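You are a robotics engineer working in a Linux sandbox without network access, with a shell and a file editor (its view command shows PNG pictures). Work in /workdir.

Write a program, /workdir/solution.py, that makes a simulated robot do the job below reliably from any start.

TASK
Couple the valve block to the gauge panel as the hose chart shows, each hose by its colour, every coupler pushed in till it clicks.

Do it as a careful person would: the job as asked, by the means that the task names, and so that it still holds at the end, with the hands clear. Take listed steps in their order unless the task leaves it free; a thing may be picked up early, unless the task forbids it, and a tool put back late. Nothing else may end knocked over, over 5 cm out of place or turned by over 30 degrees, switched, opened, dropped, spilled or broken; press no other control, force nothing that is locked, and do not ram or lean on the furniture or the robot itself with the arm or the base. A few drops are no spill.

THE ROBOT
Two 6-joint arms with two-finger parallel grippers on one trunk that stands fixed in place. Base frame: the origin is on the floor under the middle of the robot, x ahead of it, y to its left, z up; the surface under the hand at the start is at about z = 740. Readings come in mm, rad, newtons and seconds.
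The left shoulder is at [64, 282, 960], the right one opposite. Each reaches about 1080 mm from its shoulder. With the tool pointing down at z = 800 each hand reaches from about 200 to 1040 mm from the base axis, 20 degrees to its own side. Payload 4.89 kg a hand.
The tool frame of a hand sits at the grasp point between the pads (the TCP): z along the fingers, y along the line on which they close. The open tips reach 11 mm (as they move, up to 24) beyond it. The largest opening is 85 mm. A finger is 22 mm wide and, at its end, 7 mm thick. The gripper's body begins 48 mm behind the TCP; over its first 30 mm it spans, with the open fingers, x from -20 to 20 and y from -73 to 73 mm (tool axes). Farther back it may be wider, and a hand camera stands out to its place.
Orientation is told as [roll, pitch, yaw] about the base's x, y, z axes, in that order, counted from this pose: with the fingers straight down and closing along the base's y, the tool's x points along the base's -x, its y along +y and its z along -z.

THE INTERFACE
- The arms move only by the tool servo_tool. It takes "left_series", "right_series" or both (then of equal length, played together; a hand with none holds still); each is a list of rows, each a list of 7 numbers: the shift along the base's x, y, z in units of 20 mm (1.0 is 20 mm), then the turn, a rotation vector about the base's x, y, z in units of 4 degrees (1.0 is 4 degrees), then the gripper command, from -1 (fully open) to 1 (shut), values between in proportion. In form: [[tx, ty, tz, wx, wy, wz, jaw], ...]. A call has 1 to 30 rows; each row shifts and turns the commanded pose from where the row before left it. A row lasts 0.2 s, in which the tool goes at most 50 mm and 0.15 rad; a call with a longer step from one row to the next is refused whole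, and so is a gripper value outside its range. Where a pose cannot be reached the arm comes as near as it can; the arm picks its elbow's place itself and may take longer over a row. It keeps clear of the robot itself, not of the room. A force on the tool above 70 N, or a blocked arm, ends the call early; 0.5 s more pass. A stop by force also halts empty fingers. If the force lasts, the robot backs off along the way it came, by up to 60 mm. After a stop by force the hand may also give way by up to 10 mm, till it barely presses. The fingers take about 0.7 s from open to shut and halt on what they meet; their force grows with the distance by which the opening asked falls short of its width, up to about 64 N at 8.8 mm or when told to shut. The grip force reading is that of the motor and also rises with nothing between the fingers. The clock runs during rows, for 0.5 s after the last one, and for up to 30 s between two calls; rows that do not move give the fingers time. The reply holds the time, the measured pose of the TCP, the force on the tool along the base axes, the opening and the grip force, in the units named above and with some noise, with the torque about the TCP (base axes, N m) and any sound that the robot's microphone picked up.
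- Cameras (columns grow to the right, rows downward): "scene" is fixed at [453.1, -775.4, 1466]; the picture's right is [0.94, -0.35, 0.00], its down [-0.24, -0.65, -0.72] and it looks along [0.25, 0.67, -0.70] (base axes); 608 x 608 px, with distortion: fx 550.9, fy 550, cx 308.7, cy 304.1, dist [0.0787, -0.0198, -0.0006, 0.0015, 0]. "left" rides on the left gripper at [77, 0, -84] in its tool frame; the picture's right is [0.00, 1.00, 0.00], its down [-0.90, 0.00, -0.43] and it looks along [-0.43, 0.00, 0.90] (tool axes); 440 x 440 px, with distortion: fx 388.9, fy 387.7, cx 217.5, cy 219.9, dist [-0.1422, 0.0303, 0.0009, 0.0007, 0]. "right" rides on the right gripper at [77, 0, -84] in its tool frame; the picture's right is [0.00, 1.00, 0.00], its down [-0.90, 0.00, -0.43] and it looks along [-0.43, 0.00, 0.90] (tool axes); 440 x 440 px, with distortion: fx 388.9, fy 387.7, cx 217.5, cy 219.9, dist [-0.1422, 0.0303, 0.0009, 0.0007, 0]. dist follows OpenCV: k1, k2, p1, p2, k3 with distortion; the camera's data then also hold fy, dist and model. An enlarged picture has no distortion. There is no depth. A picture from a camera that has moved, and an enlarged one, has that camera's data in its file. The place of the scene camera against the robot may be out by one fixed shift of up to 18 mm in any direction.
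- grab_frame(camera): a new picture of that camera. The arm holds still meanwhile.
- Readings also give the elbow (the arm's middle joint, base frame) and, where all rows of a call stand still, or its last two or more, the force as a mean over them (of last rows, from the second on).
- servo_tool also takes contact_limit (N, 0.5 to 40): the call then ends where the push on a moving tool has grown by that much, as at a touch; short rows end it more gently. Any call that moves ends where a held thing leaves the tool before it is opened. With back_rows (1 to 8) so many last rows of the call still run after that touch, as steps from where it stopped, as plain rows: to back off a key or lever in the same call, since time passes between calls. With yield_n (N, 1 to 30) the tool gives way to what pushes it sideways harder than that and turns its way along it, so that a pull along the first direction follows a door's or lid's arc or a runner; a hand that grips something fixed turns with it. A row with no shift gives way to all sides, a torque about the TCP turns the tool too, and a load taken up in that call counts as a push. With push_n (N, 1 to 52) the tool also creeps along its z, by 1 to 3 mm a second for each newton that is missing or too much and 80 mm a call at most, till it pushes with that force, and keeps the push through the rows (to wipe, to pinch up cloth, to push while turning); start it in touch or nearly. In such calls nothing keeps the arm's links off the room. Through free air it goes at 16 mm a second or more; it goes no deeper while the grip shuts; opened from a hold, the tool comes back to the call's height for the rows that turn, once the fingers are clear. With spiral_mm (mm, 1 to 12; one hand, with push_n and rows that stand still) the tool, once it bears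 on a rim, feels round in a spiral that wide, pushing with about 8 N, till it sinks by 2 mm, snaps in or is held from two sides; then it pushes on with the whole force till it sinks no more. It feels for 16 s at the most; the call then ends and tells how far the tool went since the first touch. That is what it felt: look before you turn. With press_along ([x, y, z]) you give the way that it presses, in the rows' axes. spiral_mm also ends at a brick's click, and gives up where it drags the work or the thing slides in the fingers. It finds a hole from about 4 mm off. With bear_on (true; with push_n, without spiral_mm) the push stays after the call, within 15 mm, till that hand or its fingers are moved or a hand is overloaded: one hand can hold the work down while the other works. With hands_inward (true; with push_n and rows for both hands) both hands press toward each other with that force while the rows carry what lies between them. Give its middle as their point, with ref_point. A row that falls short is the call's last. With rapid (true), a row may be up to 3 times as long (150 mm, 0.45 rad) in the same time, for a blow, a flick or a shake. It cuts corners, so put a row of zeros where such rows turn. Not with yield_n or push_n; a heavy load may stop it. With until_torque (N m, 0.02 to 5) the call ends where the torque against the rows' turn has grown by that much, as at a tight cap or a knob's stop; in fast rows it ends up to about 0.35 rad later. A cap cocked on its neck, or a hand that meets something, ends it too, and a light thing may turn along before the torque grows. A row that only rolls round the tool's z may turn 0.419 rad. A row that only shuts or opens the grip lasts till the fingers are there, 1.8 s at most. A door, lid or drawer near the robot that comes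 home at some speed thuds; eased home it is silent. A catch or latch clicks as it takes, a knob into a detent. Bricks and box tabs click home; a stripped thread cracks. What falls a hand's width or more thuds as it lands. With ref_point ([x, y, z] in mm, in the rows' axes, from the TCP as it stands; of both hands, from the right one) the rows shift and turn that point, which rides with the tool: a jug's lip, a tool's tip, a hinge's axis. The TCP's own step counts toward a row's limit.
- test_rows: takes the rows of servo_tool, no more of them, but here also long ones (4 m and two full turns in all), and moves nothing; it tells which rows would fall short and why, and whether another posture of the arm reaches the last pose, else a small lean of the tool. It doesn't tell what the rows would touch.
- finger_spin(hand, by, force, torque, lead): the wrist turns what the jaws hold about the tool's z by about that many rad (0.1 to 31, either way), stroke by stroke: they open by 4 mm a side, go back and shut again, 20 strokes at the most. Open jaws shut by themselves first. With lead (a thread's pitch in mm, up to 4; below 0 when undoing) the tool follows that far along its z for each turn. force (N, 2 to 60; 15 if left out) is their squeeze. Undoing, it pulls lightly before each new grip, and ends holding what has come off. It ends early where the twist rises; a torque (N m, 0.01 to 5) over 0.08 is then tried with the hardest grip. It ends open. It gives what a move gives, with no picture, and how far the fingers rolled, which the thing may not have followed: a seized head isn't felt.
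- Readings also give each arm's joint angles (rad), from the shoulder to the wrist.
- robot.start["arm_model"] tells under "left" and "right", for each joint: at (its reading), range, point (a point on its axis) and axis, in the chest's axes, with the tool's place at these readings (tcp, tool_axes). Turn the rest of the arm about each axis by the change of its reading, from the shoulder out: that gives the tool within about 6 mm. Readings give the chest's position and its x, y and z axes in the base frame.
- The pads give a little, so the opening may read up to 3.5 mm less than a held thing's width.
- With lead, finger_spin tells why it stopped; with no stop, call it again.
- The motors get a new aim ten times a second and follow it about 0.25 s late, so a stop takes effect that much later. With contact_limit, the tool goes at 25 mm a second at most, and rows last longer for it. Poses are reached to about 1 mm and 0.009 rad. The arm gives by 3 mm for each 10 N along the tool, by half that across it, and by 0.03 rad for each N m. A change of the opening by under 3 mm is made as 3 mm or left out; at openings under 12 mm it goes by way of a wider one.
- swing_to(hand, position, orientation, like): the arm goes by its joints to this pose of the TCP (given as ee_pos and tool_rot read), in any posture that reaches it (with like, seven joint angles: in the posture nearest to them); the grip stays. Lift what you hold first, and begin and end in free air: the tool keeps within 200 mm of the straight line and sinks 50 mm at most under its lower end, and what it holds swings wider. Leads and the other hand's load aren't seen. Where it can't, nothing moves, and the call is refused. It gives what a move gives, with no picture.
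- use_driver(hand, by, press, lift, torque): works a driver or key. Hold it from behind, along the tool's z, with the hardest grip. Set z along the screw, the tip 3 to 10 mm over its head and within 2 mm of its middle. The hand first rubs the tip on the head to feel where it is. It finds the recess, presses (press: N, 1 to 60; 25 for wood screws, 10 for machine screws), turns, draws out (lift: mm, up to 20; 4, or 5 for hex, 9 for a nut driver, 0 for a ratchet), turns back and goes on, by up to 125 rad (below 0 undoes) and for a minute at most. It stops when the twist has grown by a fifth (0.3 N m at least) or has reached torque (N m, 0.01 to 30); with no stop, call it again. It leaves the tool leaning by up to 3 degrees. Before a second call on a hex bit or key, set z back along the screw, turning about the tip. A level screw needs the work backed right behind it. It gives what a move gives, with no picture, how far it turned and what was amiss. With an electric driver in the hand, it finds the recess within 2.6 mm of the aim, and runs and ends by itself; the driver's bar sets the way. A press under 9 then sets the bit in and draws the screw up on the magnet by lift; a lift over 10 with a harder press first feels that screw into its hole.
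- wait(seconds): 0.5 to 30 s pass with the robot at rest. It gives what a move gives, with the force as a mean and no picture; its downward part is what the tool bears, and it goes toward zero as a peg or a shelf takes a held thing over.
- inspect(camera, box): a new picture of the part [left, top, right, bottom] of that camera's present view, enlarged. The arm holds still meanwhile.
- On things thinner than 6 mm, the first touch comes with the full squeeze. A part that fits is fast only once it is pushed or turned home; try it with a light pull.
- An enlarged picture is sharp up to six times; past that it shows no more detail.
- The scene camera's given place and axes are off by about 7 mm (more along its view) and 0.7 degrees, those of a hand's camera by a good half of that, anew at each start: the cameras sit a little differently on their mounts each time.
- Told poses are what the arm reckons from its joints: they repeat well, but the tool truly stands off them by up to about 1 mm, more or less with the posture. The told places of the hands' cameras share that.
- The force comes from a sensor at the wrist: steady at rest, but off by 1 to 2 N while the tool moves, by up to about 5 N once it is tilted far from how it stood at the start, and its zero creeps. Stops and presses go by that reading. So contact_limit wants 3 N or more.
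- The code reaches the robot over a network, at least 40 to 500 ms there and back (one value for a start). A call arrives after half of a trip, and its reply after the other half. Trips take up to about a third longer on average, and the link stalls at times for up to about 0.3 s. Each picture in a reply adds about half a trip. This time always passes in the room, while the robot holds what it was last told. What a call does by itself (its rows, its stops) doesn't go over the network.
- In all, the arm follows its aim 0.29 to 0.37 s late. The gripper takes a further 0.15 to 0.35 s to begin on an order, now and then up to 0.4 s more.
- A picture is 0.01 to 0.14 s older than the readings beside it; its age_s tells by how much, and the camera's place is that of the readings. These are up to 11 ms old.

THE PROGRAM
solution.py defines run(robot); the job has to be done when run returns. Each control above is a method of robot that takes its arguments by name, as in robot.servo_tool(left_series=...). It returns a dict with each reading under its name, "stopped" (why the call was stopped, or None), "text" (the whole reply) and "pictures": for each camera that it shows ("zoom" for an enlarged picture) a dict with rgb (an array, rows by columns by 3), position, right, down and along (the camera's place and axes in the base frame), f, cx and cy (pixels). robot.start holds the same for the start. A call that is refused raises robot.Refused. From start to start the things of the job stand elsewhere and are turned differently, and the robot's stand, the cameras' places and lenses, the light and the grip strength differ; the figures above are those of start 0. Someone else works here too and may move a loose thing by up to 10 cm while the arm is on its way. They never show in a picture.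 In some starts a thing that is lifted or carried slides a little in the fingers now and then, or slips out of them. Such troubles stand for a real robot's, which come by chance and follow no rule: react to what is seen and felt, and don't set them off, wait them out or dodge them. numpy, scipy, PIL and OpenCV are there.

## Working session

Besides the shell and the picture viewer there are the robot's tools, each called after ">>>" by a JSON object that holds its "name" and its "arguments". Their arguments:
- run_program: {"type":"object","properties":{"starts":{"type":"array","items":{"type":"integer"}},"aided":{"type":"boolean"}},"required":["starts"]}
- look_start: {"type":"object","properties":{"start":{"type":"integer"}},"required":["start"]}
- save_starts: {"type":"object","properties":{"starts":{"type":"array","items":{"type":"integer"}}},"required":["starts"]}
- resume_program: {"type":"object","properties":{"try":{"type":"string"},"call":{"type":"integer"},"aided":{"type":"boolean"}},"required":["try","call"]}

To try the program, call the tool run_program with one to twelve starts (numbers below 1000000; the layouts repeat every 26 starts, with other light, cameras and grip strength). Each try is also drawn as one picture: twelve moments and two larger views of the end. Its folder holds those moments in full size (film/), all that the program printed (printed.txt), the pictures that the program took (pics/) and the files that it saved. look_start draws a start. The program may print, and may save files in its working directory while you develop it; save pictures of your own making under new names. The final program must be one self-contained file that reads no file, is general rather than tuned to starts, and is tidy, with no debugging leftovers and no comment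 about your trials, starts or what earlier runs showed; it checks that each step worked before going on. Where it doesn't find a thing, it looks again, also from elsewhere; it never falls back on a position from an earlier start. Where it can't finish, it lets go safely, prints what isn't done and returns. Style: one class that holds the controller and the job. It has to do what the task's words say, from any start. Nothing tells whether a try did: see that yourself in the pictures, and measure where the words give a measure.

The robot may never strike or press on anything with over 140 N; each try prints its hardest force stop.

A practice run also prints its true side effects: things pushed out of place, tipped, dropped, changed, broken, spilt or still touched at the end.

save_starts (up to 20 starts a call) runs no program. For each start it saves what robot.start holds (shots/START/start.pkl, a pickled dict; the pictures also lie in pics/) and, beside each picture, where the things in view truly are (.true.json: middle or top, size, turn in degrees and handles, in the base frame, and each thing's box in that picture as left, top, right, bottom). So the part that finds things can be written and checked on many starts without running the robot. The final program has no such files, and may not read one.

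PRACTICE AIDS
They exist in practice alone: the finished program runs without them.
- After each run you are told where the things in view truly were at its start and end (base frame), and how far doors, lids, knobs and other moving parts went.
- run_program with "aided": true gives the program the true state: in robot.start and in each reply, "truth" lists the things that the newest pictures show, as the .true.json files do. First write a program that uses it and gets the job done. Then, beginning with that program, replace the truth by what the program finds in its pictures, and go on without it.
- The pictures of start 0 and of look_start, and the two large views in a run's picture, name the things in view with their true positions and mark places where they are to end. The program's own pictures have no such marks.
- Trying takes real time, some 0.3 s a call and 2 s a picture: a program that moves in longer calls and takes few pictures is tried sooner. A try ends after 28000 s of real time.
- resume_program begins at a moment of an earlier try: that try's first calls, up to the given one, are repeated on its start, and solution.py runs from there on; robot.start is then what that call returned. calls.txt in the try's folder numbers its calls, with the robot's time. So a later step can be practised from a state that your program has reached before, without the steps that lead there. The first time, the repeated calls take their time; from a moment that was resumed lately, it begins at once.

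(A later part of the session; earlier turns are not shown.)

```bash
cd /workdir && sed -n 1,330p core.py
```

```text
"""Couple the valve block to the gauge panel as the hose chart shows.

Lengths are in mm, angles in degrees, forces in N.  A hand's attitude is a yaw about the
vertical, a pitch that swings the fingers toward the side of the hand camera, and seldom a roll.
"""
import itertools
from collections import Counter

import cv2
import numpy as np
from scipy.ndimage import map_coordinates, minimum_filter1d
from scipy.optimize import least_squares
from scipy.spatial.transform import Rotation

HANDS = ("left", "right")
OTHER, SIDE = {"left": "right", "right": "left"}, {"left": 1, "right": -1}
UP = np.array([0.0, 0.0, 1.0])

# Hue range of each hose colour; black is told by its darkness.
HUES = {"red": (-25, 12), "orange": (12, 35), "yellow": (35, 70), "green": (85, 170), "blue": (195, 255)}
COLOURS = (*HUES, "black")
BLACK = COLOURS.index("black")

# The rig, from the middle of the valve ports at bench level: x away from the robot, y to its left.
PORT_NAMES = ("PTABRL", "123456")
VALVE, GAUGE = 0, 1
ROW_X, ROW_PITCH, ROW_TOP = (0.0, 138.0), (46.0, 54.0), (42.0, 34.0)
LABEL_SIZE, LABEL_X, PORT_RISE = 26.5, -29.0, 14.0
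BENCH_X, BENCH_Y = (-165.0, 520.0), 640.0
# Fixed things as x from, x to, half width, height at the front, height at the back.
VALVE_BLOCK = ((-46, 20, 138, 42, 42), (-11, 11, 126, 56, 56), (-30, 2, 166, 32, 32))
GAUGE_PANEL = ((90, 160, 162, 34, 34), (127, 149, 146, 48, 48), (160, 262, 162, 40, 100), (188, 232, 192, 32, 32))
CHART, BACK_WALL = ((275, 520, 400, 10, 420),), ((520, 900, 900, 500, 500),)
FIXTURES = VALVE_BLOCK + GAUGE_PANEL + CHART + BACK_WALL
CHART_FACE = ((280, 520, 420, 0, 280),)
LOOPS = ((-30, 170, 150, 250, 250),)    # where the coupled hoses stand
LITTER = ((*BENCH_X, BENCH_Y, 30, 30),)  # where the loose ones lie

# A hose has a coupler at each end: steel nose, coloured sleeve, steel ferrule.
NOSE, SLEEVE, FERRULE, RADIUS = 13.0, 28.0, 15.0, 8.0
HANG = 460.0                            # how far below the hand the other end of a hoisted hose hangs
SPAN = 220.0                            # how far apart two hands carry the ends of a hose
HOISTED, CARRIED = 620.0, 310.0         # heights of a hand that hoists a hose, and of one over the coupled hoses
HIGHEST = 760.0                         # height of a hand whose hanging hose clears everything on the bench

# Cells of a bench map hold the number of a colour, or one of these.
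BARE, UNSEEN = -1, -2

# Points of a hand in its tool frame.
CAMERA, CAMERA_TILT = np.array([77.0, 0.0, -84.0]), 25.5
HEEL = np.array([-11.0, 0.0, 24.0])     # fingertip corner that touches the bench
TOE = np.array([11.0, 0.0, 24.0])       # fingertip corner that pushes a standing coupler home
GRIP = np.array([-6.5, 0.0, 18.6])      # point between the pads that lies on a held coupler's axis
GRIP_BEHIND = 4.5                       # how far that point is behind the middle of the sleeve
LEAN = 57.0                             # how far a hand leans back over a hose that it is free to take as it likes
LEAST_LEAN = (20.0, 50.0)               # the lean that it needs for a valve port and for a gauge port
TWISTS = (-20.0, -70.0, 40.0)           # yaws of the left hand in its tries to present the hanging end of a hose
# A coupler may take a hose down with it, and then does not click.  Each try at a port therefore comes down on
# another line (ahead and to the left of the port), and may push harder.
DETOURS = ((0, 0), (20, 16), (20, -16), (-20, -16), (-20, 16), (26, 0))
PUSHES = (39.0, 41.0, 46.0, 52.0)
EASY_PUSH = 36.0                        # a click that takes more may have come with a hose under the sleeve
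OPEN, AJAR, NARROW = 85.0, 28.0, 21.0
STIFFNESS = 2.0                         # N for each mm that a pushing hand is held back


class Trouble(Exception):
    """A step did not work out."""


class HoseJob:
    """Controller of the two arms and the job of coupling the hoses."""

    def __init__(self, robot):
        self.robot = robot
        self.state = dict(robot.start)
        self.sounds = []
        self.opening = dict.fromkeys(HANDS, OPEN)
        self.mount = {hand: np.zeros(6) for hand in HANDS}
        self.tint = {hand: np.ones(3) for hand in HANDS}
        self.arms = {hand: self.measure_arm(hand) for hand in HANDS}
        self.rig = {}
        self.origin = np.array([720.0, 0.0, 740.0])
        self.rig_axes = np.eye(3)
        self.outline = self.hull_points(AJAR)
        self.chart = {}         # colour -> its gauge port and its valve port
        self.side = {}          # colour -> 1 if the hose lies on the left, -1 on the right
        self.standing = {}      # port -> colour of the coupler that stands in it
        self.clicked = set()
        self.balks = Counter()  # port -> how often a coupler would not go into it
        self.blocked = set()    # ports that are to be cleared before the next try
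        self.awkward = []       # places where a coupler could not be taken
        # What each hand holds: the coupler's colour, the hand's lean against it, its nose in the tool frame,
        # whether the grip is still trusted, and how often the hose has been hoisted by it.
        self.held = dict.fromkeys(HANDS)
        self.parked = set()
        self.busy = "right"     # the hand that moved last
        self.snagged = set()    # hands that may have a hose hooked on them

    # ------------------------------------------------------------------ geometry

    @staticmethod
    def turn(axis, angle):
        return Rotation.from_euler(axis, angle, degrees=True).as_matrix()

    @staticmethod
    def attitude(yaw, pitch, roll=0.0):
        """Tool axes as columns."""
        angles = np.radians([yaw, pitch, roll])
        (cy, cp, cr), (sy, sp, sr) = np.cos(angles), np.sin(angles)
        upright = np.array([[cy, -sy * cr, sy * sr], [sy, cy * cr, -cy * sr], [0, sr, cr]])
        return upright @ [[-cp, 0, -sp], [0, 1, 0], [sp, 0, -cp]]

    @staticmethod
    def wrap(angle):
        return (angle + 180.0) % 360.0 - 180.0

    def to_base(self, points):
        return np.asarray(points, float) @ self.rig_axes.T + self.origin

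    def to_rig(self, points):
        return (np.asarray(points, float) - self.origin) @ self.rig_axes

    @staticmethod
    def label_place(row, column):
        return np.array([ROW_X[row] + LABEL_X, (2.5 - column) * ROW_PITCH[row], ROW_TOP[row]])

    def port_place(self, port, hand=None):
        """Middle of a port's mouth; with a hand, as that arm reckons it."""
        local = self.label_place(*port) + [-LABEL_X, 0.0, PORT_RISE]
        if hand is None:
            return self.to_base(local)
        return self.rig[hand][:3] + self.turn("z", self.rig[hand][3]) @ local

    # ------------------------------------------------------------------ reach and clearance

    def measure_arm(self, hand):
        model = self.state["arm_model"][hand]
        points = np.array(model["point"]) + self.state["chest position"]
        across = np.array(model["axis"][1])
        planar = points - np.outer(points @ across, across)
        hand_link = np.linalg.norm(points[6] - points[5] - (points[6] - points[5]) @ np.array(model["axis"][6])
                                   * np.array(model["axis"][6]))
        wrist = points[5] + np.array(model["axis"][5]) * ((points[6] - points[5]) @ np.array(model["axis"][5]))
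        return {"base": points[0], "offset": (points[5] - points[0]) @ across, "link": hand_link,
                "tool": np.linalg.norm(np.array(model["tcp"]) + self.state["chest position"] - wrist),
                "span": np.linalg.norm(planar[3] - planar[1]) + np.linalg.norm(planar[4] - planar[3])}

    def heading(self, hand, place):
        away = np.asarray(place) - self.arms[hand]["base"]
        return np.degrees(np.arctan2(away[1], away[0]))

    def unwind(self, hand, place, yaw):
        """The turn of that yaw which the wrist can take at this place."""
        heading = self.heading(hand, place)
        return heading + self.wrap(yaw - heading)

    def posture(self, hand, place, axes):
        """Spare reach of the arm, twist of its last joint, and the places of its two wrist housings."""
        arm = self.arms[hand]
        wrist = place - arm["tool"] * axes[:, 2]
        away = wrist - arm["base"]
        swing = np.arctan2(away[1], away[0]) - np.arcsin(arm["offset"] / max(np.hypot(*away[:2]), 200.0))
        ahead = np.array([np.cos(swing), np.sin(swing), 0.0])
        x, y, z = axes[:, 2]
        link = np.array([-z * ahead[0], -z * ahead[1], x * ahead[0] + y * ahead[1]])
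        link /= max(np.linalg.norm(link), 1e-6)
        joint = wrist - arm["link"] * link
        spare = arm["span"] - np.hypot((joint - arm["base"]) @ ahead, joint[2] - arm["base"][2])
        twist = np.degrees(np.arctan2(link @ axes[:, 1], -link @ axes[:, 0]))
        return spare, twist, np.array([wrist, joint])

    def reaches(self, hand, place, *angles, margin=16.0):
        spare, twist, _ = self.posture(hand, place, self.attitude(*angles))
        return spare > margin and abs(twist) < 160.0 and abs(self.wrap(angles[0] - self.heading(hand, place))) < 160.0

    @staticmethod
    def hand_parts(opening):
        """Corners of the convex parts of a hand, in its tool frame: fingers first."""
        inner = opening / 2
        tip = 24.0 - 13.0 * (opening / OPEN) ** 2.5
        parts = []
        for side in (-1, 1):
            pad = itertools.product((-11, 11), (inner, inner + 7), (tip, tip - 38))
            back = itertools.product((-11, 11), (inner + 7, inner + 12), (tip - 6, tip - 38))
            link = [*itertools.product((-15, 15), (inner + 2, inner + 32), (tip - 42,)),
                    *itertools.product((-19, 19), (10, 66 + opening / 12), (-62, -82))]
            parts += [np.array(list(part), float) * [1, side, 1] for part in (pad, back, link)]
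        ring = [(39 * np.cos(a), 39 * np.sin(a)) for a in np.arange(8) * np.pi / 4]
        parts.append(np.array([(x, y, z) for x, y in ring for z in (-100, -150, -200)]))
        parts.append(np.array(list(itertools.product((-54, -30), (-20, 20), (-84, -120))), float))
        parts.append(np.array([(x, y, z) for x, z in ((65, -97), (88, -83), (98, -104), (76, -115))
                               for y in (-15, 15)], float))
        return parts

    def hull_points(self, opening):
        """Points that outline a hand."""
        points = [(a + b) / 2 for part in self.hand_parts(opening)
                  for a, b in itertools.combinations_with_replacement(part, 2)]
        return np.unique(np.round(points), axis=0)

    def gap_to(self, fixtures, points):
        """Distance of each point from these fixtures and from the standing couplers."""
        x, y, z = self.to_rig(points).T
        gap = np.full(len(x), 1e3)
        for x0, x1, half, front, back in fixtures:
            top = np.interp(x, (x0, x1), (front, back))
            slope = np.hypot(1.0, (back - front) / (x1 - x0))
            outside = np.stack([np.maximum(x0 - x, x - x1), np.abs(y) - half, (z - top) / slope])
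            gap = np.minimum(gap, np.linalg.norm(np.maximum(outside, 0), axis=0) + np.minimum(outside.max(0), 0))
        for port in self.standing:
            px, py, pz = self.to_rig(self.port_place(port))
            gap = np.minimum(gap, np.maximum(np.hypot(x - px, y - py) - RADIUS, z - pz - SLEEVE - FERRULE - 5))
        return gap

    def clearance(self, hand, place, *angles, fixtures=FIXTURES):
        axes = self.attitude(*angles)
        housings = self.posture(hand, place, axes)[2]
        return min(self.gap_to(fixtures, place + self.outline @ axes.T).min(), self.gap_to(fixtures, housings).min() - 70.0)

    def hands_by_distance(self, place):
        return sorted(HANDS, key=lambda hand: np.linalg.norm(place - self.arms[hand]["base"]))

    # ------------------------------------------------------------------ arm control

    def note(self, reply):
        self.state.update(reply)
        if reply.get("heard"):
            self.sounds.append(str(reply["heard"]))
        return reply

    def pose(self, hand):
        axes = Rotation.from_euler("xyz", self.state[hand + "_tool_rot"]).as_matrix() @ self.attitude(0, 0)
        return np.array(self.state[hand + "_ee_pos"], float), axes

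    def angles(self, hand):
        place, axes = self.pose(hand)
        yaw = np.degrees(np.arctan2(-axes[0, 1], axes[1, 1]))
        return self.unwind(hand, place, yaw), np.degrees(np.arctan2(axes[2, 0], -axes[2, 2]))

    def point(self, hand, local):
        place, axes = self.pose(hand)
        return place + axes @ local

    def force(self, hand):
        return np.array(self.state[hand + "_ft_force"], float)

    def row(self, hand, shift=(0, 0, 0), turn=(0, 0, 0)):
        jaw = float(np.clip(1 - 2 * self.opening[hand] / OPEN, -1, 1))
        return [float(v) / 20 for v in shift] + [float(np.degrees(v)) / 4 for v in turn] + [jaw]

    def play(self, series, **options):
        """Run the rows given for each hand; tells whether they all ran."""
        count = max(len(rows) for rows in series.values())
        series = {hand: rows + [self.row(hand)] * (count - len(rows)) for hand, rows in series.items()}
        for first in range(0, count, 30):
            part = {hand + "_series": rows[first:first + 30] for hand, rows in series.items()}
            reply = self.note(self.robot.servo_tool(**part, **options))
            if reply["stopped"] or "out of reach" in reply["text"]:
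                return False
        return True

    def rows_through(self, hand, poses, speed, least=1):
        """Rows through poses (place, yaw, pitch and maybe roll), drawn in toward the arm's base where they are too far."""
        place, axes = self.pose(hand)
        last = np.r_[place, self.angles(hand), np.degrees(np.arcsin(axes[2, 1]))]
        rows = []
        for goal, yaw, *tilts in poses:
            goal = np.r_[goal, self.unwind(hand, goal, yaw), tilts, 0.0][:6]
            change = goal - last
            count = max(least, int(np.ceil(max(np.linalg.norm(change[:3]) / speed, np.linalg.norm(change[3:]) / 7.5))))
            for step in range(1, count + 1):
                now = last + change * step / count
                next_place, next_axes = now[:3], self.attitude(*now[3:])
                for _ in range(4):
                    lack = 6.0 - self.posture(hand, next_place, next_axes)[0]
                    inward = (self.arms[hand]["base"] - next_place) * [1, 1, 0]
                    next_place = next_place + max(lack, 0.0) * inward / np.linalg.norm(inward)
                turn = Rotation.from_matrix(next_axes @ axes.T).as_rotvec()
                parts = int(np.ceil(max(np.linalg.norm(next_place - place) / 49, np.linalg.norm(turn) / 0.148, 0.1)))
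                rows += [self.row(hand, (next_place - place) / parts, turn / parts)] * parts
                place, axes = next_place, next_axes
            last = goal
        return rows

    def follow(self, hand, poses, speed=45.0, rest=0, **options):
        return self.play({hand: self.rows_through(hand, poses, speed) + [self.row(hand)] * rest}, **options)

    def go(self, hand, place, yaw, pitch, **options):
        return self.follow(hand, [(place, yaw, pitch)], **options)

    def shift(self, hand, by, speed=10.0, rest=0, **options):
        """Move the commanded place, whatever the tool is bearing on."""
        count = max(1, int(np.ceil(np.linalg.norm(by) / speed)))
        return self.play({hand: [self.row(hand, np.asarray(by) / count)] * count + [self.row(hand)] * rest}, **options)

    def pause(self, seconds):
        self.note(self.robot.wait(seconds=seconds))

    def set_jaws(self, hand, opening):
        self.opening[hand] = opening
        self.play({hand: [self.row(hand)]})
        return self.state[hand + "_width"]

    def at_height(self, place, height):
        return np.r_[place[:2], self.origin[2] + height]

    def move(self, hand, poses, speed=45.0, rest=0, **options):
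        self.drive({hand: self.rows_through(hand, poses, speed) + [self.row(hand)] * rest}, **options)

    def move_together(self, poses):
        """Take each of these hands to its pose, all in step."""
        count = max(len(self.rows_through(hand, [pose], 22.0)) for hand, pose in poses.items())
        self.drive({hand: self.rows_through(hand, [pose], 22.0, count) for hand, pose in poses.items()})

    def drive(self, series, **options):
        """Run rows that should meet nothing; gently, once a hand has been held up."""
        if self.snagged.intersection(series):
            options.setdefault("contact_limit", 18.0)
        if not self.play(series, **options):
            self.snagged.update(hand for hand in series if not self.held[hand] or self.holds_sleeve(hand))
            raise Trouble(f"the {' and the '.join(series)} arm could not go on")

    def rise(self, hand, height):
        """Go straight up; among the hoses with care, stepping aside where one catches on the hand."""
        place, angles = self.pose(hand)[0], self.angles(hand)
        _, y, z = self.to_rig(place)
        if z > height - 25.0:
            return
        if abs(y) > 330.0 or not (self.standing or self.held[hand]):
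```

```bash
cd /workdir && sed -n 1270,1603p core.py
```

```text
        detours = [detour for detour in detours
                   if not detour.any() or self.clearance(hand, place + detour + 7.0 * UP, yaw, pitch) > 2.0]
        detour = detours[self.balks[port] % len(detours)]
        self.carry(hand, place + detour, yaw, pitch)
        self.move(hand, [(place + detour + 60.0 * UP, yaw, pitch)], speed=20.0, rest=1)
        self.check_grip(hand)
        nose = self.nose_in_hand(hand)
        place, held["sound"] = mouth - axes @ nose, False
        for attempt in range(3):
            if attempt:
                self.sweep_mouth(hand, place, yaw, pitch, ahead if attempt == 1 else axes[:, 1])
            elif detour.any():      # low down, it is the side of the sleeve that pushes a hose away
                self.follow(hand, [(spot + 1.5 * UP, yaw, pitch) for spot in (place + detour, place)], contact_limit=8.0)
            self.go(hand, place + 7.0 * UP, yaw, pitch, speed=10.0, rest=1)
            self.go(hand, place + 5.0 * UP + (0.0, -2.0, 2.0)[attempt] * ahead, yaw, pitch, rest=1)
            self.check_grip(hand)
            if self.enter_bore(hand, nose, mouth):
                break
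            self.shift(hand, 30.0 * UP)
        else:
            self.balk(port)
            self.rise(hand, CARRIED)
            raise Trouble(f"the bore of port {self.port_name(port)} was not found")
        self.standing[port], self.held[hand] = held["colour"], None
        if self.heard_click():
            self.clicked.add(port)
            self.back_off(hand, yaw, pitch)
            return
        tip = self.point(hand, nose)
        axis = tip + ahead * ((mouth - tip) @ ahead)
        self.press_home(hand, port, axis + (NOSE + SLEEVE) * UP, yaw, held["lean"])

    def balk(self, port):
        self.balks[port] += 1
        if self.balks[port] > 1:
            self.blocked.add(port)

    def clear_port(self, holder, port):
        """Pinch a hose that may hang low over a port, and lift it away.

        The free hand does that while the other waits aside; where it cannot reach, the other lays its coupler down for it.
        """
        hand = OTHER[holder]
        self.blocked.remove(port)
        if self.pinch_poses(hand, port):
            self.carry(holder, *self.beside(holder, self.port_place(port)))
        elif self.balks[port] > 2:
            self.lay_down(holder)
            hand = holder
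        for pose in self.pinch_poses(hand, port):
            if self.lift_hose(hand, *pose, (-30.0, 30.0)[self.balks[port] % 2]):
                return

    def pinch_poses(self, hand, port):
        """Poses in reach that have the fingertips just over a port, closing in one direction and in another."""
        poses = {}
        for yaw, pitch in itertools.product(SIDE[hand] * np.array([-75.0, -10.0]), (-10.0, -25.0, -40.0)):
            axes = self.attitude(yaw, pitch)
            place = self.port_place(port, hand) + max(5.0, 1.0 - TOE[0] * axes[2, 0]) * UP - axes @ (HEEL + TOE) / 2
            if self.reaches(hand, place + 30.0 * UP, yaw, pitch) and self.clearance(hand, place, yaw, pitch) > -1.0:
                poses.setdefault(yaw, (place, yaw, pitch))
        return list(poses.values())

    def lift_hose(self, hand, place, yaw, pitch, outward):
        """Shut the fingers at a pose, and draw what they catch up and outward; tells whether they caught anything."""
        self.opening[hand] = AJAR
        self.travel(hand, self.at_height(place, CARRIED), yaw, pitch)
        self.go(hand, place, yaw, pitch, speed=20.0, contact_limit=8.0)
        caught = self.set_jaws(hand, 0.0) > 2.5
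        for share in (0.3, 1.0):
            if self.state[hand + "_width"] > 2.5:
                self.go(hand, place + share * self.rig_axes @ [outward, 0.0, 90.0], yaw, pitch, contact_limit=7.0)
        self.set_jaws(hand, AJAR)
        self.rise(hand, CARRIED)
        return caught

    def sweep_mouth(self, hand, place, yaw, pitch, way):
        """Wipe the nose across a port, to move a hose that may lie on it."""
        self.go(hand, place - 17.0 * way + 22.0 * UP, yaw, pitch, speed=10.0)
        self.go(hand, place - 17.0 * way + 1.5 * UP, yaw, pitch, speed=4.0, contact_limit=5.0)
        self.go(hand, place + 16.0 * way + 1.5 * UP, yaw, pitch, speed=4.0, contact_limit=5.0)

    def enter_bore(self, hand, nose, mouth):
        """Lower the nose into the port below it; tells whether the bore holds it."""
        self.sounds.clear()
        self.shift(hand, -26.0 * UP, speed=2.0, contact_limit=15.0)
        for searched in (False, True):
            self.check_grip(hand)
            *off, depth = mouth - self.point(hand, nose)
            if self.heard_click() or (4.0 < depth < 11.5 and np.hypot(*off) < 8.0 and self.held_sideways(hand)):
                return True
            if searched or depth > 9.0 or depth < -2.5:
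                return False
            self.play({hand: [self.row(hand)] * 2}, push_n=18.0, spiral_mm=5.0, press_along=[0.0, 0.0, -1.0])

    def held_sideways(self, hand):
        """Whether the held coupler meets a wall on both sides."""
        across, pushes = self.pose(hand)[1][:, 1], []
        idle = self.force(hand)
        for by in (2.5, -5.0):
            self.shift(hand, by * across, rest=1)
            pushes.append(-np.sign(by) * (self.force(hand) - idle) @ across)
        self.shift(hand, 2.5 * across)
        return min(pushes) > 1.5 and sum(pushes) > 5.0

    def press_home(self, hand, port, shoulder, yaw, lean):
        """Take a standing coupler by its ferrule and push it home; one that does not click is drawn out again."""
        axes, ahead = self.attitude(yaw, lean - 90.0), self.turn("z", yaw)[:, 0]
        self.sounds.clear()
        for higher in (2.0, 6.0, 10.0):
            self.set_jaws(hand, AJAR - 3.0)
            self.go(hand, shoulder - 0.5 * ahead + higher * UP - axes @ TOE, yaw, lean - 90.0, speed=8.0, rest=1)
            width = self.set_jaws(hand, 0.0)
            if width < 13.5:
                break
        if width < 7.5:
            del self.standing[port]
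            self.back_off(hand, yaw, lean - 90.0)
            raise Trouble(f"no coupler stands in port {self.port_name(port)}")
        push = self.rock_down(hand, yaw, PUSHES[min(self.balks[port], len(PUSHES) - 1)]) if width < 13.5 else 0.0
        clicked, gap = self.heard_click(), self.point(hand, TOE)[2] - self.port_place(port, hand)[2] - SLEEVE
        down = clicked or (gap < 0.8 and 7.5 < self.state[hand + "_width"] < 13.5)
        if (clicked and push < EASY_PUSH) or (down and self.stays_home(hand, yaw, lean - 90.0)):
            self.clicked.add(port)
            self.back_off(hand, yaw, lean - 90.0)
            return
        self.balk(port)
        self.draw_out(hand, port, yaw, lean, 5.0)
        raise Trouble(f"the coupler {'came up again' if clicked else 'did not click'} at port {self.port_name(port)}")

    def stays_home(self, hand, yaw, pitch):
        """Let go of a coupler that has gone down, and feel whether it stays there; a hose pinched under it lifts it."""
        place = self.pose(hand)[0]
        self.set_jaws(hand, AJAR - 3.0)
        self.go(hand, place + 1.5 * UP, yaw, pitch)
        self.pause(10.0)
        return self.set_jaws(hand, 0.0) < 13.0

    def rock_down(self, hand, yaw, limit):
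        """Push on a coupler's shoulder till it has clicked, or with this force at most; gives the push that it took.

        The hand rocks the coupler meanwhile, so that it cannot wedge.
        """
        (ahead, across, _), idle = self.turn("z", yaw).T, self.force(hand)
        phase, clicked, hardest = np.linspace(0.0, np.pi, 7)[:, None], False, 0.0
        self.shift(hand, -15.0 * UP - 1.5 * ahead, speed=3.0)
        for swing in range(14):
            push = (self.force(hand) - idle)[2]
            if clicked or self.state[hand + "_width"] < 7.5:
                break
            clicked, hardest = self.heard_click(), max(push, hardest)
            if push > (30.0 if clicked else limit):
                break
            path = ((-1) ** (swing + 1) * 4.5 * np.sin(phase) * ahead + (-1) ** (swing // 2) * 2.0 * np.sin(2 * phase) * across
                    - 2.5 * phase / np.pi * UP)
            self.play({hand: [self.row(hand, step) for step in np.diff(path, axis=0)]})
        self.shift(hand, max(push, 0.0) / STIFFNESS * UP + 1.5 * ahead)
        return hardest

    def back_off(self, hand, yaw, pitch):
        """Let go of a standing coupler and draw the hand away from its hose."""
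        self.set_jaws(hand, AJAR - 2.0)
        clear = self.pose(hand)[0] - 40.0 * self.attitude(yaw, pitch - 15.0)[:, 2]
        self.go(hand, clear, yaw, pitch, speed=12.0)
        self.shift(hand, -70.0 * self.attitude(yaw, pitch)[:, 2], speed=20.0)

    def come_to(self, port):
        """Bring a hand's open fingers before the coupler that stands in a port; gives the hand, its yaw and its lean."""
        colour = self.standing.pop(port)
        ways = [(hand, self.plug_yaw(hand, port, lean), lean)
                for hand in self.hands_by_distance(self.port_place(port)) for lean in (50, 60)]
        self.standing[port] = colour
        hand, yaw, lean = next((way for way in ways if way[1] is not None), (None,) * 3)
        if hand is None:
            raise Trouble(f"port {self.port_name(port)} is out of reach")
        axes = self.attitude(yaw, lean - 90.0)
        before = self.port_place(port, hand) + (SLEEVE + 8.0) * UP - axes @ TOE - 40.0 * self.attitude(yaw, lean - 105.0)[:, 2]
        self.opening[hand] = AJAR - 3.0
        self.travel(hand, before - 70.0 * axes[:, 2], yaw, lean - 90.0)
        self.go(hand, before, yaw, lean - 90.0, speed=15.0, rest=1)
        return hand, yaw, lean

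    def press_again(self, port):
        """Come back to a coupler that stands in its port, and push it home."""
        hand, yaw, lean = self.come_to(port)
        self.press_home(hand, port, self.port_place(port, hand) + (SLEEVE - 0.7) * UP, yaw, lean)

    def unplug(self, port):
        hand, yaw, lean = self.come_to(port)
        self.draw_out(hand, port, yaw, lean, 1.0)

    def draw_out(self, hand, port, yaw, lean, gap):
        """Take the sleeve of a coupler that stands about so high over its port's mouth, and pull it out, rocking it."""
        coupler = {"colour": self.standing[port], "middle": self.port_place(port, hand) + (SLEEVE / 2 + gap) * UP,
                   "yaw": yaw, "tilt": -90.0}
        place, _, pitch = self.grasp_pose(coupler, lean)
        ahead = self.turn("z", yaw)[:, 0]
        self.clicked.discard(port)
        for _ in range(3):
            self.set_jaws(hand, AJAR - 3.0)
            idle = self.force(hand)
            self.go(hand, place - 1.5 * UP, yaw, pitch, speed=5.0, rest=1, contact_limit=10.0)
            self.take_hold(hand, coupler, lean)
            held, self.held[hand] = self.held[hand], None
            for swing in range(7):
                self.play({hand: [self.row(hand, UP + (-1) ** swing * step * ahead) for step in (1.2, 1.2, -1.2, -1.2)]})
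                if not self.holds_sleeve(hand):
                    break
                if swing >= 3 and (idle - self.force(hand))[2] < 6.0:
                    del self.standing[port]
                    self.held[hand] = held
                    self.rise(hand, CARRIED)
                    return
        self.back_off(hand, yaw, pitch)
        raise Trouble(f"the coupler would not come out of port {self.port_name(port)}")

    def check_ports(self):
        """Look whether each sleeve sits on its port; one whose port mostly shows bare no longer counts as clicked."""
        bare = {port: [] for port in self.clicked}
        disc = np.array([(x, y, 0.0) for x, y in itertools.product(range(-6, 7, 2), repeat=2) if np.hypot(x, y) < 6.5])
        for y, yaw, pitch in ((0, 0, -20), (70, -25, -15), (-70, 25, -15), (-70, -20, -30), (70, 20, -30), (0, 0, -5)):
            view = bare and self.look(self.busy, self.to_base([70.0, y, 60.0]), 370.0, yaw, pitch)
            if not view:
                continue
            painted, light, free = self.paint(view, 370.0)[0], view["rgb"].max(2), self.unhidden(view)
            dark = (light < 0.4 * np.percentile(light, 85)) & np.isin(painted, (BARE, BLACK))
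            for port in list(bare):
                colour, mouth = self.standing[port], self.port_place(port)
                own = (dark if colour == "black" else painted == COLOURS.index(colour)) & free
                foot, top = (self.sample(view, own, mouth + points, False).mean() for points in (disc, 0.6 * disc + 22.0 * UP))
                bare[port].append(self.sample(view, (painted == BARE) & ~dark & free, mouth + disc, False).mean())
                if foot > 0.8 and top > 0.6:
                    del bare[port]
        self.clicked -= {port for port, shares in bare.items() if shares and np.median(shares) > 0.45}

    # ------------------------------------------------------------------ the job

    @staticmethod
    def port_name(port):
        return PORT_NAMES[port[0]][port[1]]

    def work_on(self, colour):
        """One step toward having a hose coupled; tells whether there was one to take."""
        holders = sorted((hand for hand in HANDS if self.held[hand]), key=lambda hand: self.held[hand]["colour"] != colour)
        colour = self.held[holders[0]]["colour"] if holders else colour     # a hose that is in hand comes first
        loose = [port for port in self.chart[colour] if port in self.standing and port not in self.clicked]
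        if len(holders) == 2 and not self.paired():
            self.lay_down(holders[0])
        elif len(holders) == 1 and not self.anchor(colour):
            if self.held[holders[0]]["hoists"] < len(TWISTS):
                self.take_hanging(OTHER[holders[0]], *self.hoist(holders[0]))
            else:
                self.lay_down(holders[0])
        elif holders:
            pairs = self.share_out(colour)
            if not pairs:       # the worst grip is given up, to take that end anew
                self.lay_down(min(holders, key=lambda hand: (self.held[hand]["sound"], self.held[hand]["lean"])))
            elif len(pairs) == 1 and pairs[0][1] in self.blocked:
                self.clear_port(*pairs[0])
            else:
                self.plug(*min(pairs, key=lambda pair: pair[1] in self.blocked))
        elif loose:
            self.press_again(loose[0])
        else:
            end = self.find_end(colour)
            if end:
                coupler, hand, lean = end
                self.side[colour] = self.side_of(coupler)
                self.pick(hand, coupler, lean)
            elif self.anchor(colour):       # hoisting the hose by its coupled end brings the other one out
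                self.unplug(self.anchor(colour))
            else:
                return False
        return True

    def recover(self):
        """After a step that failed: open and lift a hand that has no coupler rightly in its fingers."""
        for hand in set(HANDS) - self.parked:
            if not (self.held[hand] and self.holds_sleeve(hand)):
                self.release(hand)

    def let_go(self):
        """Put down whatever the hands hold."""
        for hand, step in itertools.product(HANDS, (self.lay_down, self.release)):
            if self.held[hand]:
                self.attempt(step, hand)

    def attempt(self, step, *arguments):
        """What a step gives, or None if it ran into trouble."""
        try:
            return step(*arguments)
        except (Trouble, self.robot.Refused) as trouble:
            print(f"Trouble: {trouble}")
            self.recover()
            return None

    def connect(self, colour):
        """Couple both ends of a hose, unless that takes too many steps."""
        for _ in range(16):
            if self.clicked.issuperset(self.chart[colour]) or self.attempt(self.work_on, colour) is False:
                break
        self.let_go()

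    def undone(self):
        return [f"{colour} hose to port {self.port_name(port)}"
                for colour, ports in self.chart.items() for port in ports if port not in self.clicked]

    def do_job(self):
        self.find_rig()
        for hand in ("right", "left"):
            self.calibrate(hand)
        self.read_chart()
        order = self.order_of_work()
        for _ in range(4):
            for colour in order:
                self.connect(colour)
            self.check_ports()
            for colour in {colour for port, colour in self.standing.items() if port not in self.clicked}:
                self.connect(colour)
            if not self.undone():
                return
            self.awkward.clear()

    def run(self):
        self.attempt(self.do_job)
        self.let_go()
        for hand in (self.busy, OTHER[self.busy]):
            self.attempt(self.park, hand)
        undone = self.undone() if self.chart else ["all hoses"]
        print("Not done: " + ", ".join(undone) if undone else "All six hoses are coupled.")


def run(robot):
    HoseJob(robot).run()
```

```bash
cd /workdir && cat dev.py && ls runs | tail -12 && grep -n -B14 -A8 "stays_home" runs/039_start178/log.txt | head -150 | cut -c1-220
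```

```text
import pickle, time, traceback, builtins
LOG=None; CAP=3000; SCENES=True
def print(*a):
    global LOG
    LOG=LOG or open('log.txt','w')
    builtins.print(*a,file=LOG,flush=True)
def brief(o):
    if isinstance(o,np.ndarray): return str(np.round(o,1)) if o.size<12 else 'arr'
    if isinstance(o,dict): return '{'+' '.join(brief(v) for k,v in o.items())+'}' if len(o)<9 else 'dict'
    if isinstance(o,(list,tuple)): return '('+' '.join(brief(v) for v in o[:8])+')'
    if isinstance(o,(float,np.floating)): return '%.1f'%o if abs(o)>2 else '%.2f'%o
    return str(o)
class Dev(HoseJob):
    n=0; calls=0; depth=0; verbose=False
    def log(self,*a): print('%6.1f c%d v%d'%(self.state['time_s'],self.calls,self.n),'  '*self.depth,*[brief(x) for x in a])
    def note(self,r):
        self.calls+=1
        if r.get('heard'): self.log('HEARD',r['heard'])
        if r.get('truth'): self.truth=r['truth']
        return super().note(r)
    def dump(self,v,name):
        pickle.dump((v,{k:getattr(self,k) for k in 'origin rig_axes rig mount tint standing clicked chart side awkward busy held parked balks blocked'.split()},self.state.get('truth')),open(name,'wb'))
    def picture(self,*a,**k):
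        v=super().picture(*a,**k)
        self.dump({**v,'rgb':v['rgb'].astype(np.uint8)},f'v{self.n:03d}.pkl'); self.n+=1
        return v
    def play(self,series,**o):
        ok=super().play(series,**o); hand=list(series)[0]
        if (not ok and ('as much as was asked' not in self.state['text'] or o.get('contact_limit',0)>15)) or 'spiral_mm' in o: self.log('!!',str([l[:260] for l in self.state['text'].split('\n') if not l.startswith(('left_','right_','chest','time_s','left joints','right joints'))]))
        if self.verbose: self.log('.',self.point(hand,self.verbose[0])-self.verbose[1],np.array(self.angles(hand)),self.force(hand),self.state[hand+'_width'])
        return ok
    def scene(self): self.note(self.robot.grab_frame(camera='scene'))
    def enter_bore(self,hand,nose,mouth):
        self.verbose=(nose,mouth)
        try: return super().enter_bore(hand,nose,mouth)
        finally: self.verbose=False
    def press_home(self,hand,port,*a):
        self.verbose=(TOE,self.port_place(port,hand))
        try: return super().press_home(hand,port,*a)
        finally: self.verbose=False
    def near(self,colour,p):
        t=[x for x in self.state.get('truth') or [] if x['name']==colour+' coupler']
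        return t and min(t,key=lambda x:np.linalg.norm(np.array(x['centre'])-p))
    def nose_in_hand(self,hand):
        n=super().nose_in_hand(hand); h=self.held[hand]; p,a=self.pose(hand); yaw,pitch=self.angles(hand)
        c={'yaw':yaw,'tilt':pitch-h['lean']}; m=p+a@n-(SLEEVE/2+NOSE)*self.nose_axis(c); x=self.near(h['colour'],p)
        if x: self.log('inhand',(x['centre']-m)@self.attitude(c['yaw'],c['tilt']),x['tilt'],'w',self.state[hand+'_width'])
        return n
    def hanging_sleeve(self,view,colour,guess,*a):
        r=super().hanging_sleeve(view,colour,guess,*a); x=self.near(colour,guess)
        self.log('hang',r is not None,*([x['centre']-guess,self.to_rig(x['centre']),x['tilt']] if x else [])); return r
    def fit_hanging(self,*a):
        r=super().fit_hanging(*a)
        x=r and self.near(r['colour'],r['middle']); self.log('hangfit',r and (r['tilt'],r['yaw']),*([r['middle']-x['centre'],self.to_rig(x['centre']),x['tilt']] if x else []))
        return r
    def pause(self,s):
        if s>2: self.log('swinging')
        super().pause(s)
    def examine(self,c,*a):
        r=super().examine(c,*a)
        t=[x for x in self.state.get('truth') or [] if x['name']==c['colour']+' coupler']
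        if t and r:
            x=min(t,key=lambda x:np.linalg.norm(np.array(x['centre'])-r['middle'])); self.log('err',r['middle']-x['centre'],self.wrap(r['yaw']-x['yaw']-90),x['tilt'])
        if r: self.log('rig',self.to_rig(r['middle']).round(),round(r['yaw']),round(r['tilt']))
        return r
    def work_on(self,colour):
        if self.state['time_s']>CAP: raise SystemError('time cap')
        self.dump(None,f's{self.calls:04d}.pkl')
        try: return super().work_on(colour)
        finally: self.scene() if SCENES else None
    def calibrate(self,hand):
        super().calibrate(hand); self.log(hand,self.rig[hand],self.mount[hand],self.tint[hand])
    def check_ports(self):
        before=set(self.clicked); super().check_ports(); self.log('doubtful',str(before-self.clicked))
def traced(name):
    f=getattr(Dev,name)
    def g(self,*a,**k):
        t=time.process_time(); self.log('>',name,*[x for x in a if not (isinstance(x,np.ndarray) and x.size>12)]) if name in LOUD else None; self.depth+=1
        try: r=f(self,*a,**k)
        finally: self.depth-=1
        if r is not None or name not in LOUD: self.log('<',name,r,'cpu',time.process_time()-t)
        return r
    setattr(Dev,name,g)
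LOUD='work_on pick lay_down hoist take_hanging plug press_home recover sweep_mouth clear_port part_hoses press_again unplug draw_out'.split()
for _n in LOUD+'find_rider hanging_grasp chart_rows order_of_work examine enter_bore held_sideways sleeve_front'.split(): traced(_n)
def run(robot):
    np.set_printoptions(suppress=True,precision=2,linewidth=200)
    j=Dev(robot); t=time.time()
    try: j.run()
    except Exception: print(traceback.format_exc())
    j.scene(); j.log('END real',time.time()-t)
034_start173
034_start174
034_start175
034_start176
034_start177
034_start178
034_start179
035_start178
036_start178
037_start178
038_start178
039_start178
8-1118.5 c7 v0      . [-1.2 -0.4 31.4] [-10.1 -34.4] [-1.3 -0.8 28.4] 9.2
9-1120.4 c8 v0      . [ 0.3 -0.5 30.5] [-10.1 -34.8] [ 1.9 -1.1 31. ] 9.2
10-1122.3 c9 v0      . [-1.5 -0.5 30.2] [-10.  -34.2] [-4.1  1.5 34.6] 9.2
11-1124.2 c10 v0      . [-0.4 -0.5 29.9] [-10.  -34.7] [-3.  -0.2 39.1] 9.2
12-1126.1 c11 v0      . [-1.6 -0.6 29.5] [-10.1 -34.6] [-4.5  0.4 43.3] 9.2
13-1128.0 c12 v0      . [-0.3 -0.5 29.4] [-10.  -34.8] [-4.6  0.4 45.6] 9.2
14-1128.0 c13 v0      HEARD snap
15-1129.9 c13 v0      . [-1.2 -0.5 28.1] [-10.  -34.8] [-4.5  0.3 47.4] 9.2
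16-1131.2 c14 v0      . [-0.7 -0.5 28.1] [-10.1 -33.4] [-3.   0.  10.6] 9.2
17-1131.2 c14 v0    < rock_down 46.4 cpu 0.05
18-1132.9 c15 v0      . [-0.8 -0.5 28.1] [-10.1 -33.4] [-0.5  0.1  0.8] 24.8
19-1133.8 c16 v0      . [-1.1 -0.6 23.9] [-10.1 -32.5] [-0.3  0.4  1.2] 24.8
20-1133.8 c16 v0      swinging
21-1145.7 c18 v0      . [-1.2 -1.  24.4] [-10.1 -32.5] [-0.5 -1.2  2.4] 16.3
22:1145.7 c18 v0    < stays_home False cpu 0.01
23-1145.7 c18 v0    > draw_out left (1 1) -10.0 57.0 5.0
24-1147.0 c19 v0      . [-1.2 -0.4 24. ] [-10.1 -32.5] [0.  0.4 1.3] 24.8
25-1148.7 c20 v0      . [-11.1   2.2   8.1] [-10. -33.] [0.2 0.8 1.1] 24.8
26-1150.0 c21 v0      . [-11.4   1.7   8.4] [-10. -33.] [ 0.2 -2.4  1.6] 16.8
27-1151.5 c22 v0      . [-11.2   1.7   8.6] [-10.1 -32.9] [ 2.1 -3.  -4.6] 16.8
28-1153.0 c23 v0      . [-12.1   2.1  11.6] [-10.  -32.4] [-2.  -1.4 -9.1] 16.3
29-1153.0 c24 v0      HEARD pop
30-1155.4 c24 v0      . [-11.8   3.   18.7] [-10. -33.] [-0.3  0.3  1. ] 16.1
--
70-1286.8 c73 v2        . [ 0.6 -0.1 28.7] [ -0.1 -39.7] [-0.7  0.6  1.7] 26.4
71-1288.3 c74 v2        . [ 0.6  0.3 28.8] [ -0.  -39.7] [-0.8  1.6  2. ] 9.2
72-1290.2 c75 v2          . [ 0.   0.4 28.8] [  0.1 -41.1] [-1.   4.8 28.2] 9.2
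73-1292.1 c76 v2          . [ 0.1  0.2 28.6] [  0.1 -41.3] [-2.1  5.  31.9] 9.2
74-1294.0 c77 v2          . [ 1.   0.1 27.1] [  0.2 -41.6] [ 0.   6.7 31.8] 9.2
75-1295.9 c78 v2          . [ 0.7  0.3 26.8] [  0.1 -41.5] [-0.6  5.9 36.2] 9.2
76-1297.8 c79 v2          . [ 0.8  0.4 26.9] [  0.2 -41.7] [-0.8  7.6 40. ] 9.2
77-1299.7 c80 v2          . [ 0.8  0.3 26.8] [  0.3 -41.9] [-1.2  7.1 45.1] 9.2
78-1301.0 c81 v2          . [ 1.   0.4 26.9] [  0.  -40.4] [-1.5  3.8  6.7] 9.2
79-1301.0 c81 v2        < rock_down 43.1 cpu 0.03
80-1302.7 c82 v2          . [ 0.9  0.4 26.8] [  0.  -40.4] [-0.4  0.1  1.3] 24.8
81-1303.6 c83 v2          . [ 0.8 -0.8 25.1] [  0.1 -39.7] [-0.8  0.4  0.9] 24.8
82-1303.6 c83 v2          swinging
83-1315.4 c85 v2          . [ 0.4  0.1 25.5] [ -0.  -39.7] [-2.3  2.9  1.4] 16.1
84:1315.4 c85 v2        < stays_home False cpu 0.01
85-1315.4 c85 v2        > draw_out left (0 3) 0 50 5.0
86-1316.7 c86 v2          . [ 0.9 -0.7 25.3] [ -0.  -39.7] [-0.6  0.5  0.9] 25.2
87-1318.6 c87 v2          . [-10.6  -0.1   7.1] [ -0.  -39.7] [-0.4  1.1  1.5] 25.2
88-1320.1 c88 v2          . [-10.4   0.2   7.2] [  0.3 -40.2] [-0.6  1.6  1.8] 16.3
89-1321.6 c89 v2          . [-10.3   0.2   7.4] [ -0.1 -39.5] [-1.7  0.9 -6.5] 16.3
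90-1323.1 c90 v2          . [-10.6   0.3   7.9] [ -0.2 -38.9] [ -3.4  -0.1 -19.4] 16.3
91-1324.6 c91 v2          . [-9.6  0.   8.5] [ -0.2 -38.6] [ -2.7  -0.1 -28.5] 16.1
92-1326.1 c92 v2          . [-9.7  0.7 12.8] [ -0.3 -38.6] [ -3.5   0.5 -29.9] 16.1
--
311-2118.5 c423 v48        . [-33.1   0.5  59.4] [  0.  -39.7] [-0.8  0.1  0.2] 26.4
312-2120.6 c424 v48        . [-0.3 -0.1 29. ] [  0.1 -39.9] [-0.9  0.4  0.3] 26.4
313-2122.1 c425 v48        . [-0.4 -0.1 29.1] [  0.  -39.9] [-0.2  0.2  0.7] 9.2
314-2123.9 c426 v48          . [-0.2  0.5 28.7] [  0.3 -41.4] [-0.9  3.9 28.5] 9.2
315-2125.8 c427 v48          . [-0.3  0.3 27.2] [  0.3 -41.4] [-3.1  5.4 31.8] 9.2
316-2127.7 c428 v48          . [ 0.3  0.4 27. ] [  0.4 -41.7] [-2.1  4.5 33.9] 9.2
317-2129.6 c429 v48          . [-0.1  0.6 26.9] [  0.4 -41.9] [-3.5  6.3 38.2] 9.2
318-2131.5 c430 v48          . [ 0.4  0.5 26.8] [  0.3 -42.1] [-2.8  4.  40.7] 9.2
319-2132.8 c431 v48          . [ 0.4  0.5 27.1] [  0.2 -40.3] [-1.9  3.2  5.6] 9.2
320-2132.8 c431 v48        < rock_down 40.0 cpu 0.03
321-2134.5 c432 v48          . [ 0.4  0.5 27. ] [  0.2 -40.3] [-0.7  0.2  0.3] 25.2
322-2135.4 c433 v48          . [ 0.8 -0.4 25.9] [  0.2 -39.9] [-0.8  0.9  1.2] 25.2
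323-2135.4 c433 v48          swinging
324-2147.5 c435 v48          . [ 0.6  0.6 26.8] [ -0.1 -40. ] [-0.6  2.9  2.9] 9.2
325:2147.5 c435 v48        < stays_home True cpu 0.03
326-2149.0 c436 v48        . [ 0.5 -0.2 25.9] [ -0.1 -40. ] [-0.3  0.4  0.7] 26.4
327-2150.4 c437 v48        . [-32.4  -0.3  48.8] [ -0.1 -40. ] [-0.7  0.3  0.8] 26.4
328-2151.9 c438 v48        . [-77.3   0.  102.1] [ -0.1 -40. ] [-0.6  0.2  0.9] 26.4
329-2151.9 c439 v48  < work_on True cpu 0.13
330-2151.9 c439 v48  RECHECK (1 1)
331-2151.9 c439 v48  > work_on green
332-2151.9 c439 v48    > press_again (1 1)
333-2155.5 c441 v48      > press_home left (1 1) [885.2 150.7 817.1] -10 50
--
339-2165.6 c447 v48          . [-0.5 -1.  28.1] [-10.2 -42. ] [-2.4  0.1 28.7] 9.2
340-2167.5 c448 v48          . [-1.5 -1.  27.5] [-10.2 -42. ] [-4.9  0.3 32.5] 9.2
341-2169.4 c449 v48          . [-0.3 -0.9 27. ] [-10.3 -42.3] [-3.4 -0.7 35.8] 9.2
342-2171.3 c450 v48          . [-1.1 -0.8 27. ] [-10.2 -42.3] [-5.7  1.5 40.1] 9.2
343-2173.2 c451 v48          . [-0.4 -0.8 26.7] [-10.  -42.6] [-4.1  0.7 42.7] 9.2
344-2175.1 c452 v48          . [-1.2 -0.5 26.7] [-10.2 -42.7] [-7.3  2.  46.6] 9.2
345-2177.0 c453 v48          . [-0.7 -0.5 26.6] [-10.2 -42.7] [-9.1  2.2 51. ] 9.2
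346-2178.9 c454 v48          . [-1.  -0.3 26.5] [-10.  -43.2] [-8.8  3.1 54.6] 9.2
347-2180.2 c455 v48          . [-1.3 -0.2 26.8] [-10.2 -40.7] [-5.5  1.4 12.4] 9.2
348-2180.2 c455 v48        < rock_down 54.3 cpu 0.07
349-2181.9 c456 v48          . [-1.   0.  26.5] [-10.1 -40.7] [-0.4  0.4  0.5] 25.2
350-2182.8 c457 v48          . [-0.8 -1.  22.3] [-10.2 -39.8] [-0.9  0.7  0.7] 25.2
351-2182.8 c457 v48          swinging
352-2194.9 c459 v48          . [-0.8 -0.6 21.9] [-10.  -39.8] [-0.2  1.3  1.5] 16.3
353:2194.9 c459 v48        < stays_home False cpu 0.03
354-2194.9 c459 v48        > draw_out left (1 1) -10 50 5.0
355-2196.2 c460 v48          . [-0.9 -0.7 21.9] [-10.  -39.8] [-0.2 -0.4  1. ] 24.8
356-2197.9 c461 v48          . [-9.7  1.3  6.6] [-10.  -39.8] [-0.3 -0.1  1.7] 24.8
357-2199.4 c462 v48          . [-9.8  1.6  7. ] [ -9.9 -39.8] [-0.8  1.3  1.4] 16.3
358-2200.8 c463 v48          . [-9.6  1.6  7.1] [ -9.8 -39.4] [-1.2  0.2 -6.9] 16.3
359-2202.4 c464 v48          . [-10.5   1.6   7.7] [-10.  -38.7] [ -4.   -1.5 -16.2] 16.1
360-2203.9 c465 v48          . [-9.3  1.6  8.3] [-10.  -38.5] [ -2.5  -0.2 -23.8] 16.1
361-2205.4 c466 v48          . [-9.4  2.1 12.8] [-10.  -38.3] [ -3.8  -0.2 -27. ] 16.1
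--
459-2328.4 c514 v48        . [-32.9  -0.3  59.2] [ -0.4 -39.9] [-1.4 -1.7 -0.2] 24.8
460-2330.5 c515 v48        . [-0.3  0.3 29.2] [  0.1 -39.8] [-1.1 -1.7  0.1] 24.8
461-2332.0 c516 v48        . [-0.3  0.2 29.3] [  0.  -39.8] [-0.9 -1.6  0.2] 9.2
462-2333.9 c517 v48          . [-0.4  0.  29. ] [ -0.  -41.3] [-0.3 -5.1 25.7] 9.2
463-2335.8 c518 v48          . [-0.2  0.1 28.4] [  0.  -41.4] [-1.7 -4.  28.6] 9.2
464-2337.7 c519 v48          . [ 0.3  0.  27.9] [ -0.  -41.7] [-2.2 -6.1 32. ] 9.2
465-2339.6 c520 v48          . [ 0.  -0.  27.9] [ -0.1 -41.9] [-0.6 -6.4 36.2] 9.2
466-2341.5 c521 v48          . [ 0.3  0.  27.6] [ -0.2 -42. ] [-1.9 -7.3 39.3] 9.2
467-2342.6 c522 v48          . [ 0.2 -0.  27.6] [  0.1 -40.5] [-0.9 -2.4  5.8] 9.2
468-2342.6 c522 v48        < rock_down 39.1 cpu 0.03
469-2344.7 c523 v48          . [ 0.2 -0.  27.6] [  0.1 -40.5] [-0.9 -1.8 -0.7] 25.2
470-2345.6 c524 v48          . [-0.3 -0.1 25.5] [  0.1 -39.6] [-0.5 -1.4 -0.4] 25.2
471-2345.6 c524 v48          swinging
472-2357.7 c526 v48          . [-0.2 -0.1 25.7] [  0.1 -39.6] [-0.5 -1.6 -0.1] 16.1
473:2357.7 c526 v48        < stays_home False cpu 0.02
474-2357.7 c526 v48        > draw_out right (0 5) 0 50 5.0
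475-2359.2 c527 v48          . [-0.2 -0.1 25.7] [  0.1 -39.6] [-0.6 -1.3 -0.3] 25.6
476-2361.1 c528 v48          . [-10.6  -0.    6.3] [  0.1 -39.9] [-1.  -1.7  0.2] 25.6
477-2362.6 c529 v48          . [-10.6  -0.1   6.4] [ -0.4 -39.9] [-0.6 -2.7  0.2] 16.1
478-2364.1 c530 v48          . [-10.4  -0.3   6.5] [ -0.3 -39.5] [ -2.2  -1.5 -11.2] 16.1
479-2365.6 c531 v48          . [-10.   -0.4   6.8] [ -0.4 -38.9] [ -2.4  -3.8 -23.9] 16.1
480-2367.1 c532 v48          . [-9.5 -0.4 13.1] [ -0.4 -39.2] [ -7.   -4.1 -12.6] 16.1
481-2367.1 c533 v48          HEARD pop
--
581-2559.2 c626 v49          . [-1.7  1.9 28.3] [-50.2 -41.3] [-2.9  0.  28.6] 9.2
582-2561.1 c627 v49          . [-0.7  0.2 28.5] [-50.1 -41.7] [-2.5 -2.1 32.3] 9.2
583-2563.0 c628 v49          . [-1.3  1.9 28.4] [-50.2 -41.7] [-4.7 -0.4 35.6] 9.2
584-2564.9 c629 v49          . [-0.9  1.6 28.3] [-50.1 -41.9] [-3.7 -0.9 39.4] 9.2
585-2566.8 c630 v49          . [-1.1  1.6 28.2] [-50.2 -42.1] [-4.7 -1.3 44. ] 9.2
586-2568.7 c631 v49          . [-0.7  1.  28.2] [-50.2 -42.1] [-6.1 -1.3 46.2] 9.2
587-2570.6 c632 v49          . [-0.7  1.2 28.2] [-50.2 -42.3] [-6.5 -1.7 52. ] 9.2
588-2572.5 c633 v49          . [-0.4  0.9 28.1] [-50.3 -42.4] [-4.6 -3.  54.8] 9.2
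589-2573.8 c634 v49          . [-0.8  1.1 28.4] [-50.1 -40.5] [-2.9  0.7 12.9] 8.8
590-2573.8 c634 v49        < rock_down 53.2 cpu 0.07
591-2575.5 c635 v49          . [-0.8  1.7 28.6] [-50.  -40.7] [0.6 2.4 1.6] 25.2
592-2576.4 c636 v49          . [-1.9  0.7 25.3] [-50.  -39.3] [-0.1  1.9  3.6] 25.6
593-2576.4 c636 v49          swinging
594-2588.4 c638 v49          . [-1.7  0.8 27.6] [-50.1 -39.4] [0.  3.  7.9] 9.2
595:2588.4 c638 v49        < stays_home True cpu 0.04
596-2590.2 c639 v49        . [-1.8  0.9 28. ] [-50.1 -39.4] [1.  1.8 0.7] 25.9
597-2591.7 c640 v49        . [-22.5  24.5  45.5] [-49.6 -39.9] [ 1.2  0.  -0.3] 26.4
598-2593.2 c641 v49        . [-50.8  59.5  99.3] [-49.5 -39.9] [ 1.1  0.6 -0.4] 26.4
599-2593.2 c642 v49  < work_on True cpu 0.21
600-2616.9 c656 v55  doubtful {(0, 2)}
601-2616.9 c656 v55  ['red hose to port 3', 'red hose to port P', 'yellow hose to port A', 'green hose to port 2', 'blue hose to port 1', 'blue hose to port T']
602-2622.5 c658 v55  END
```

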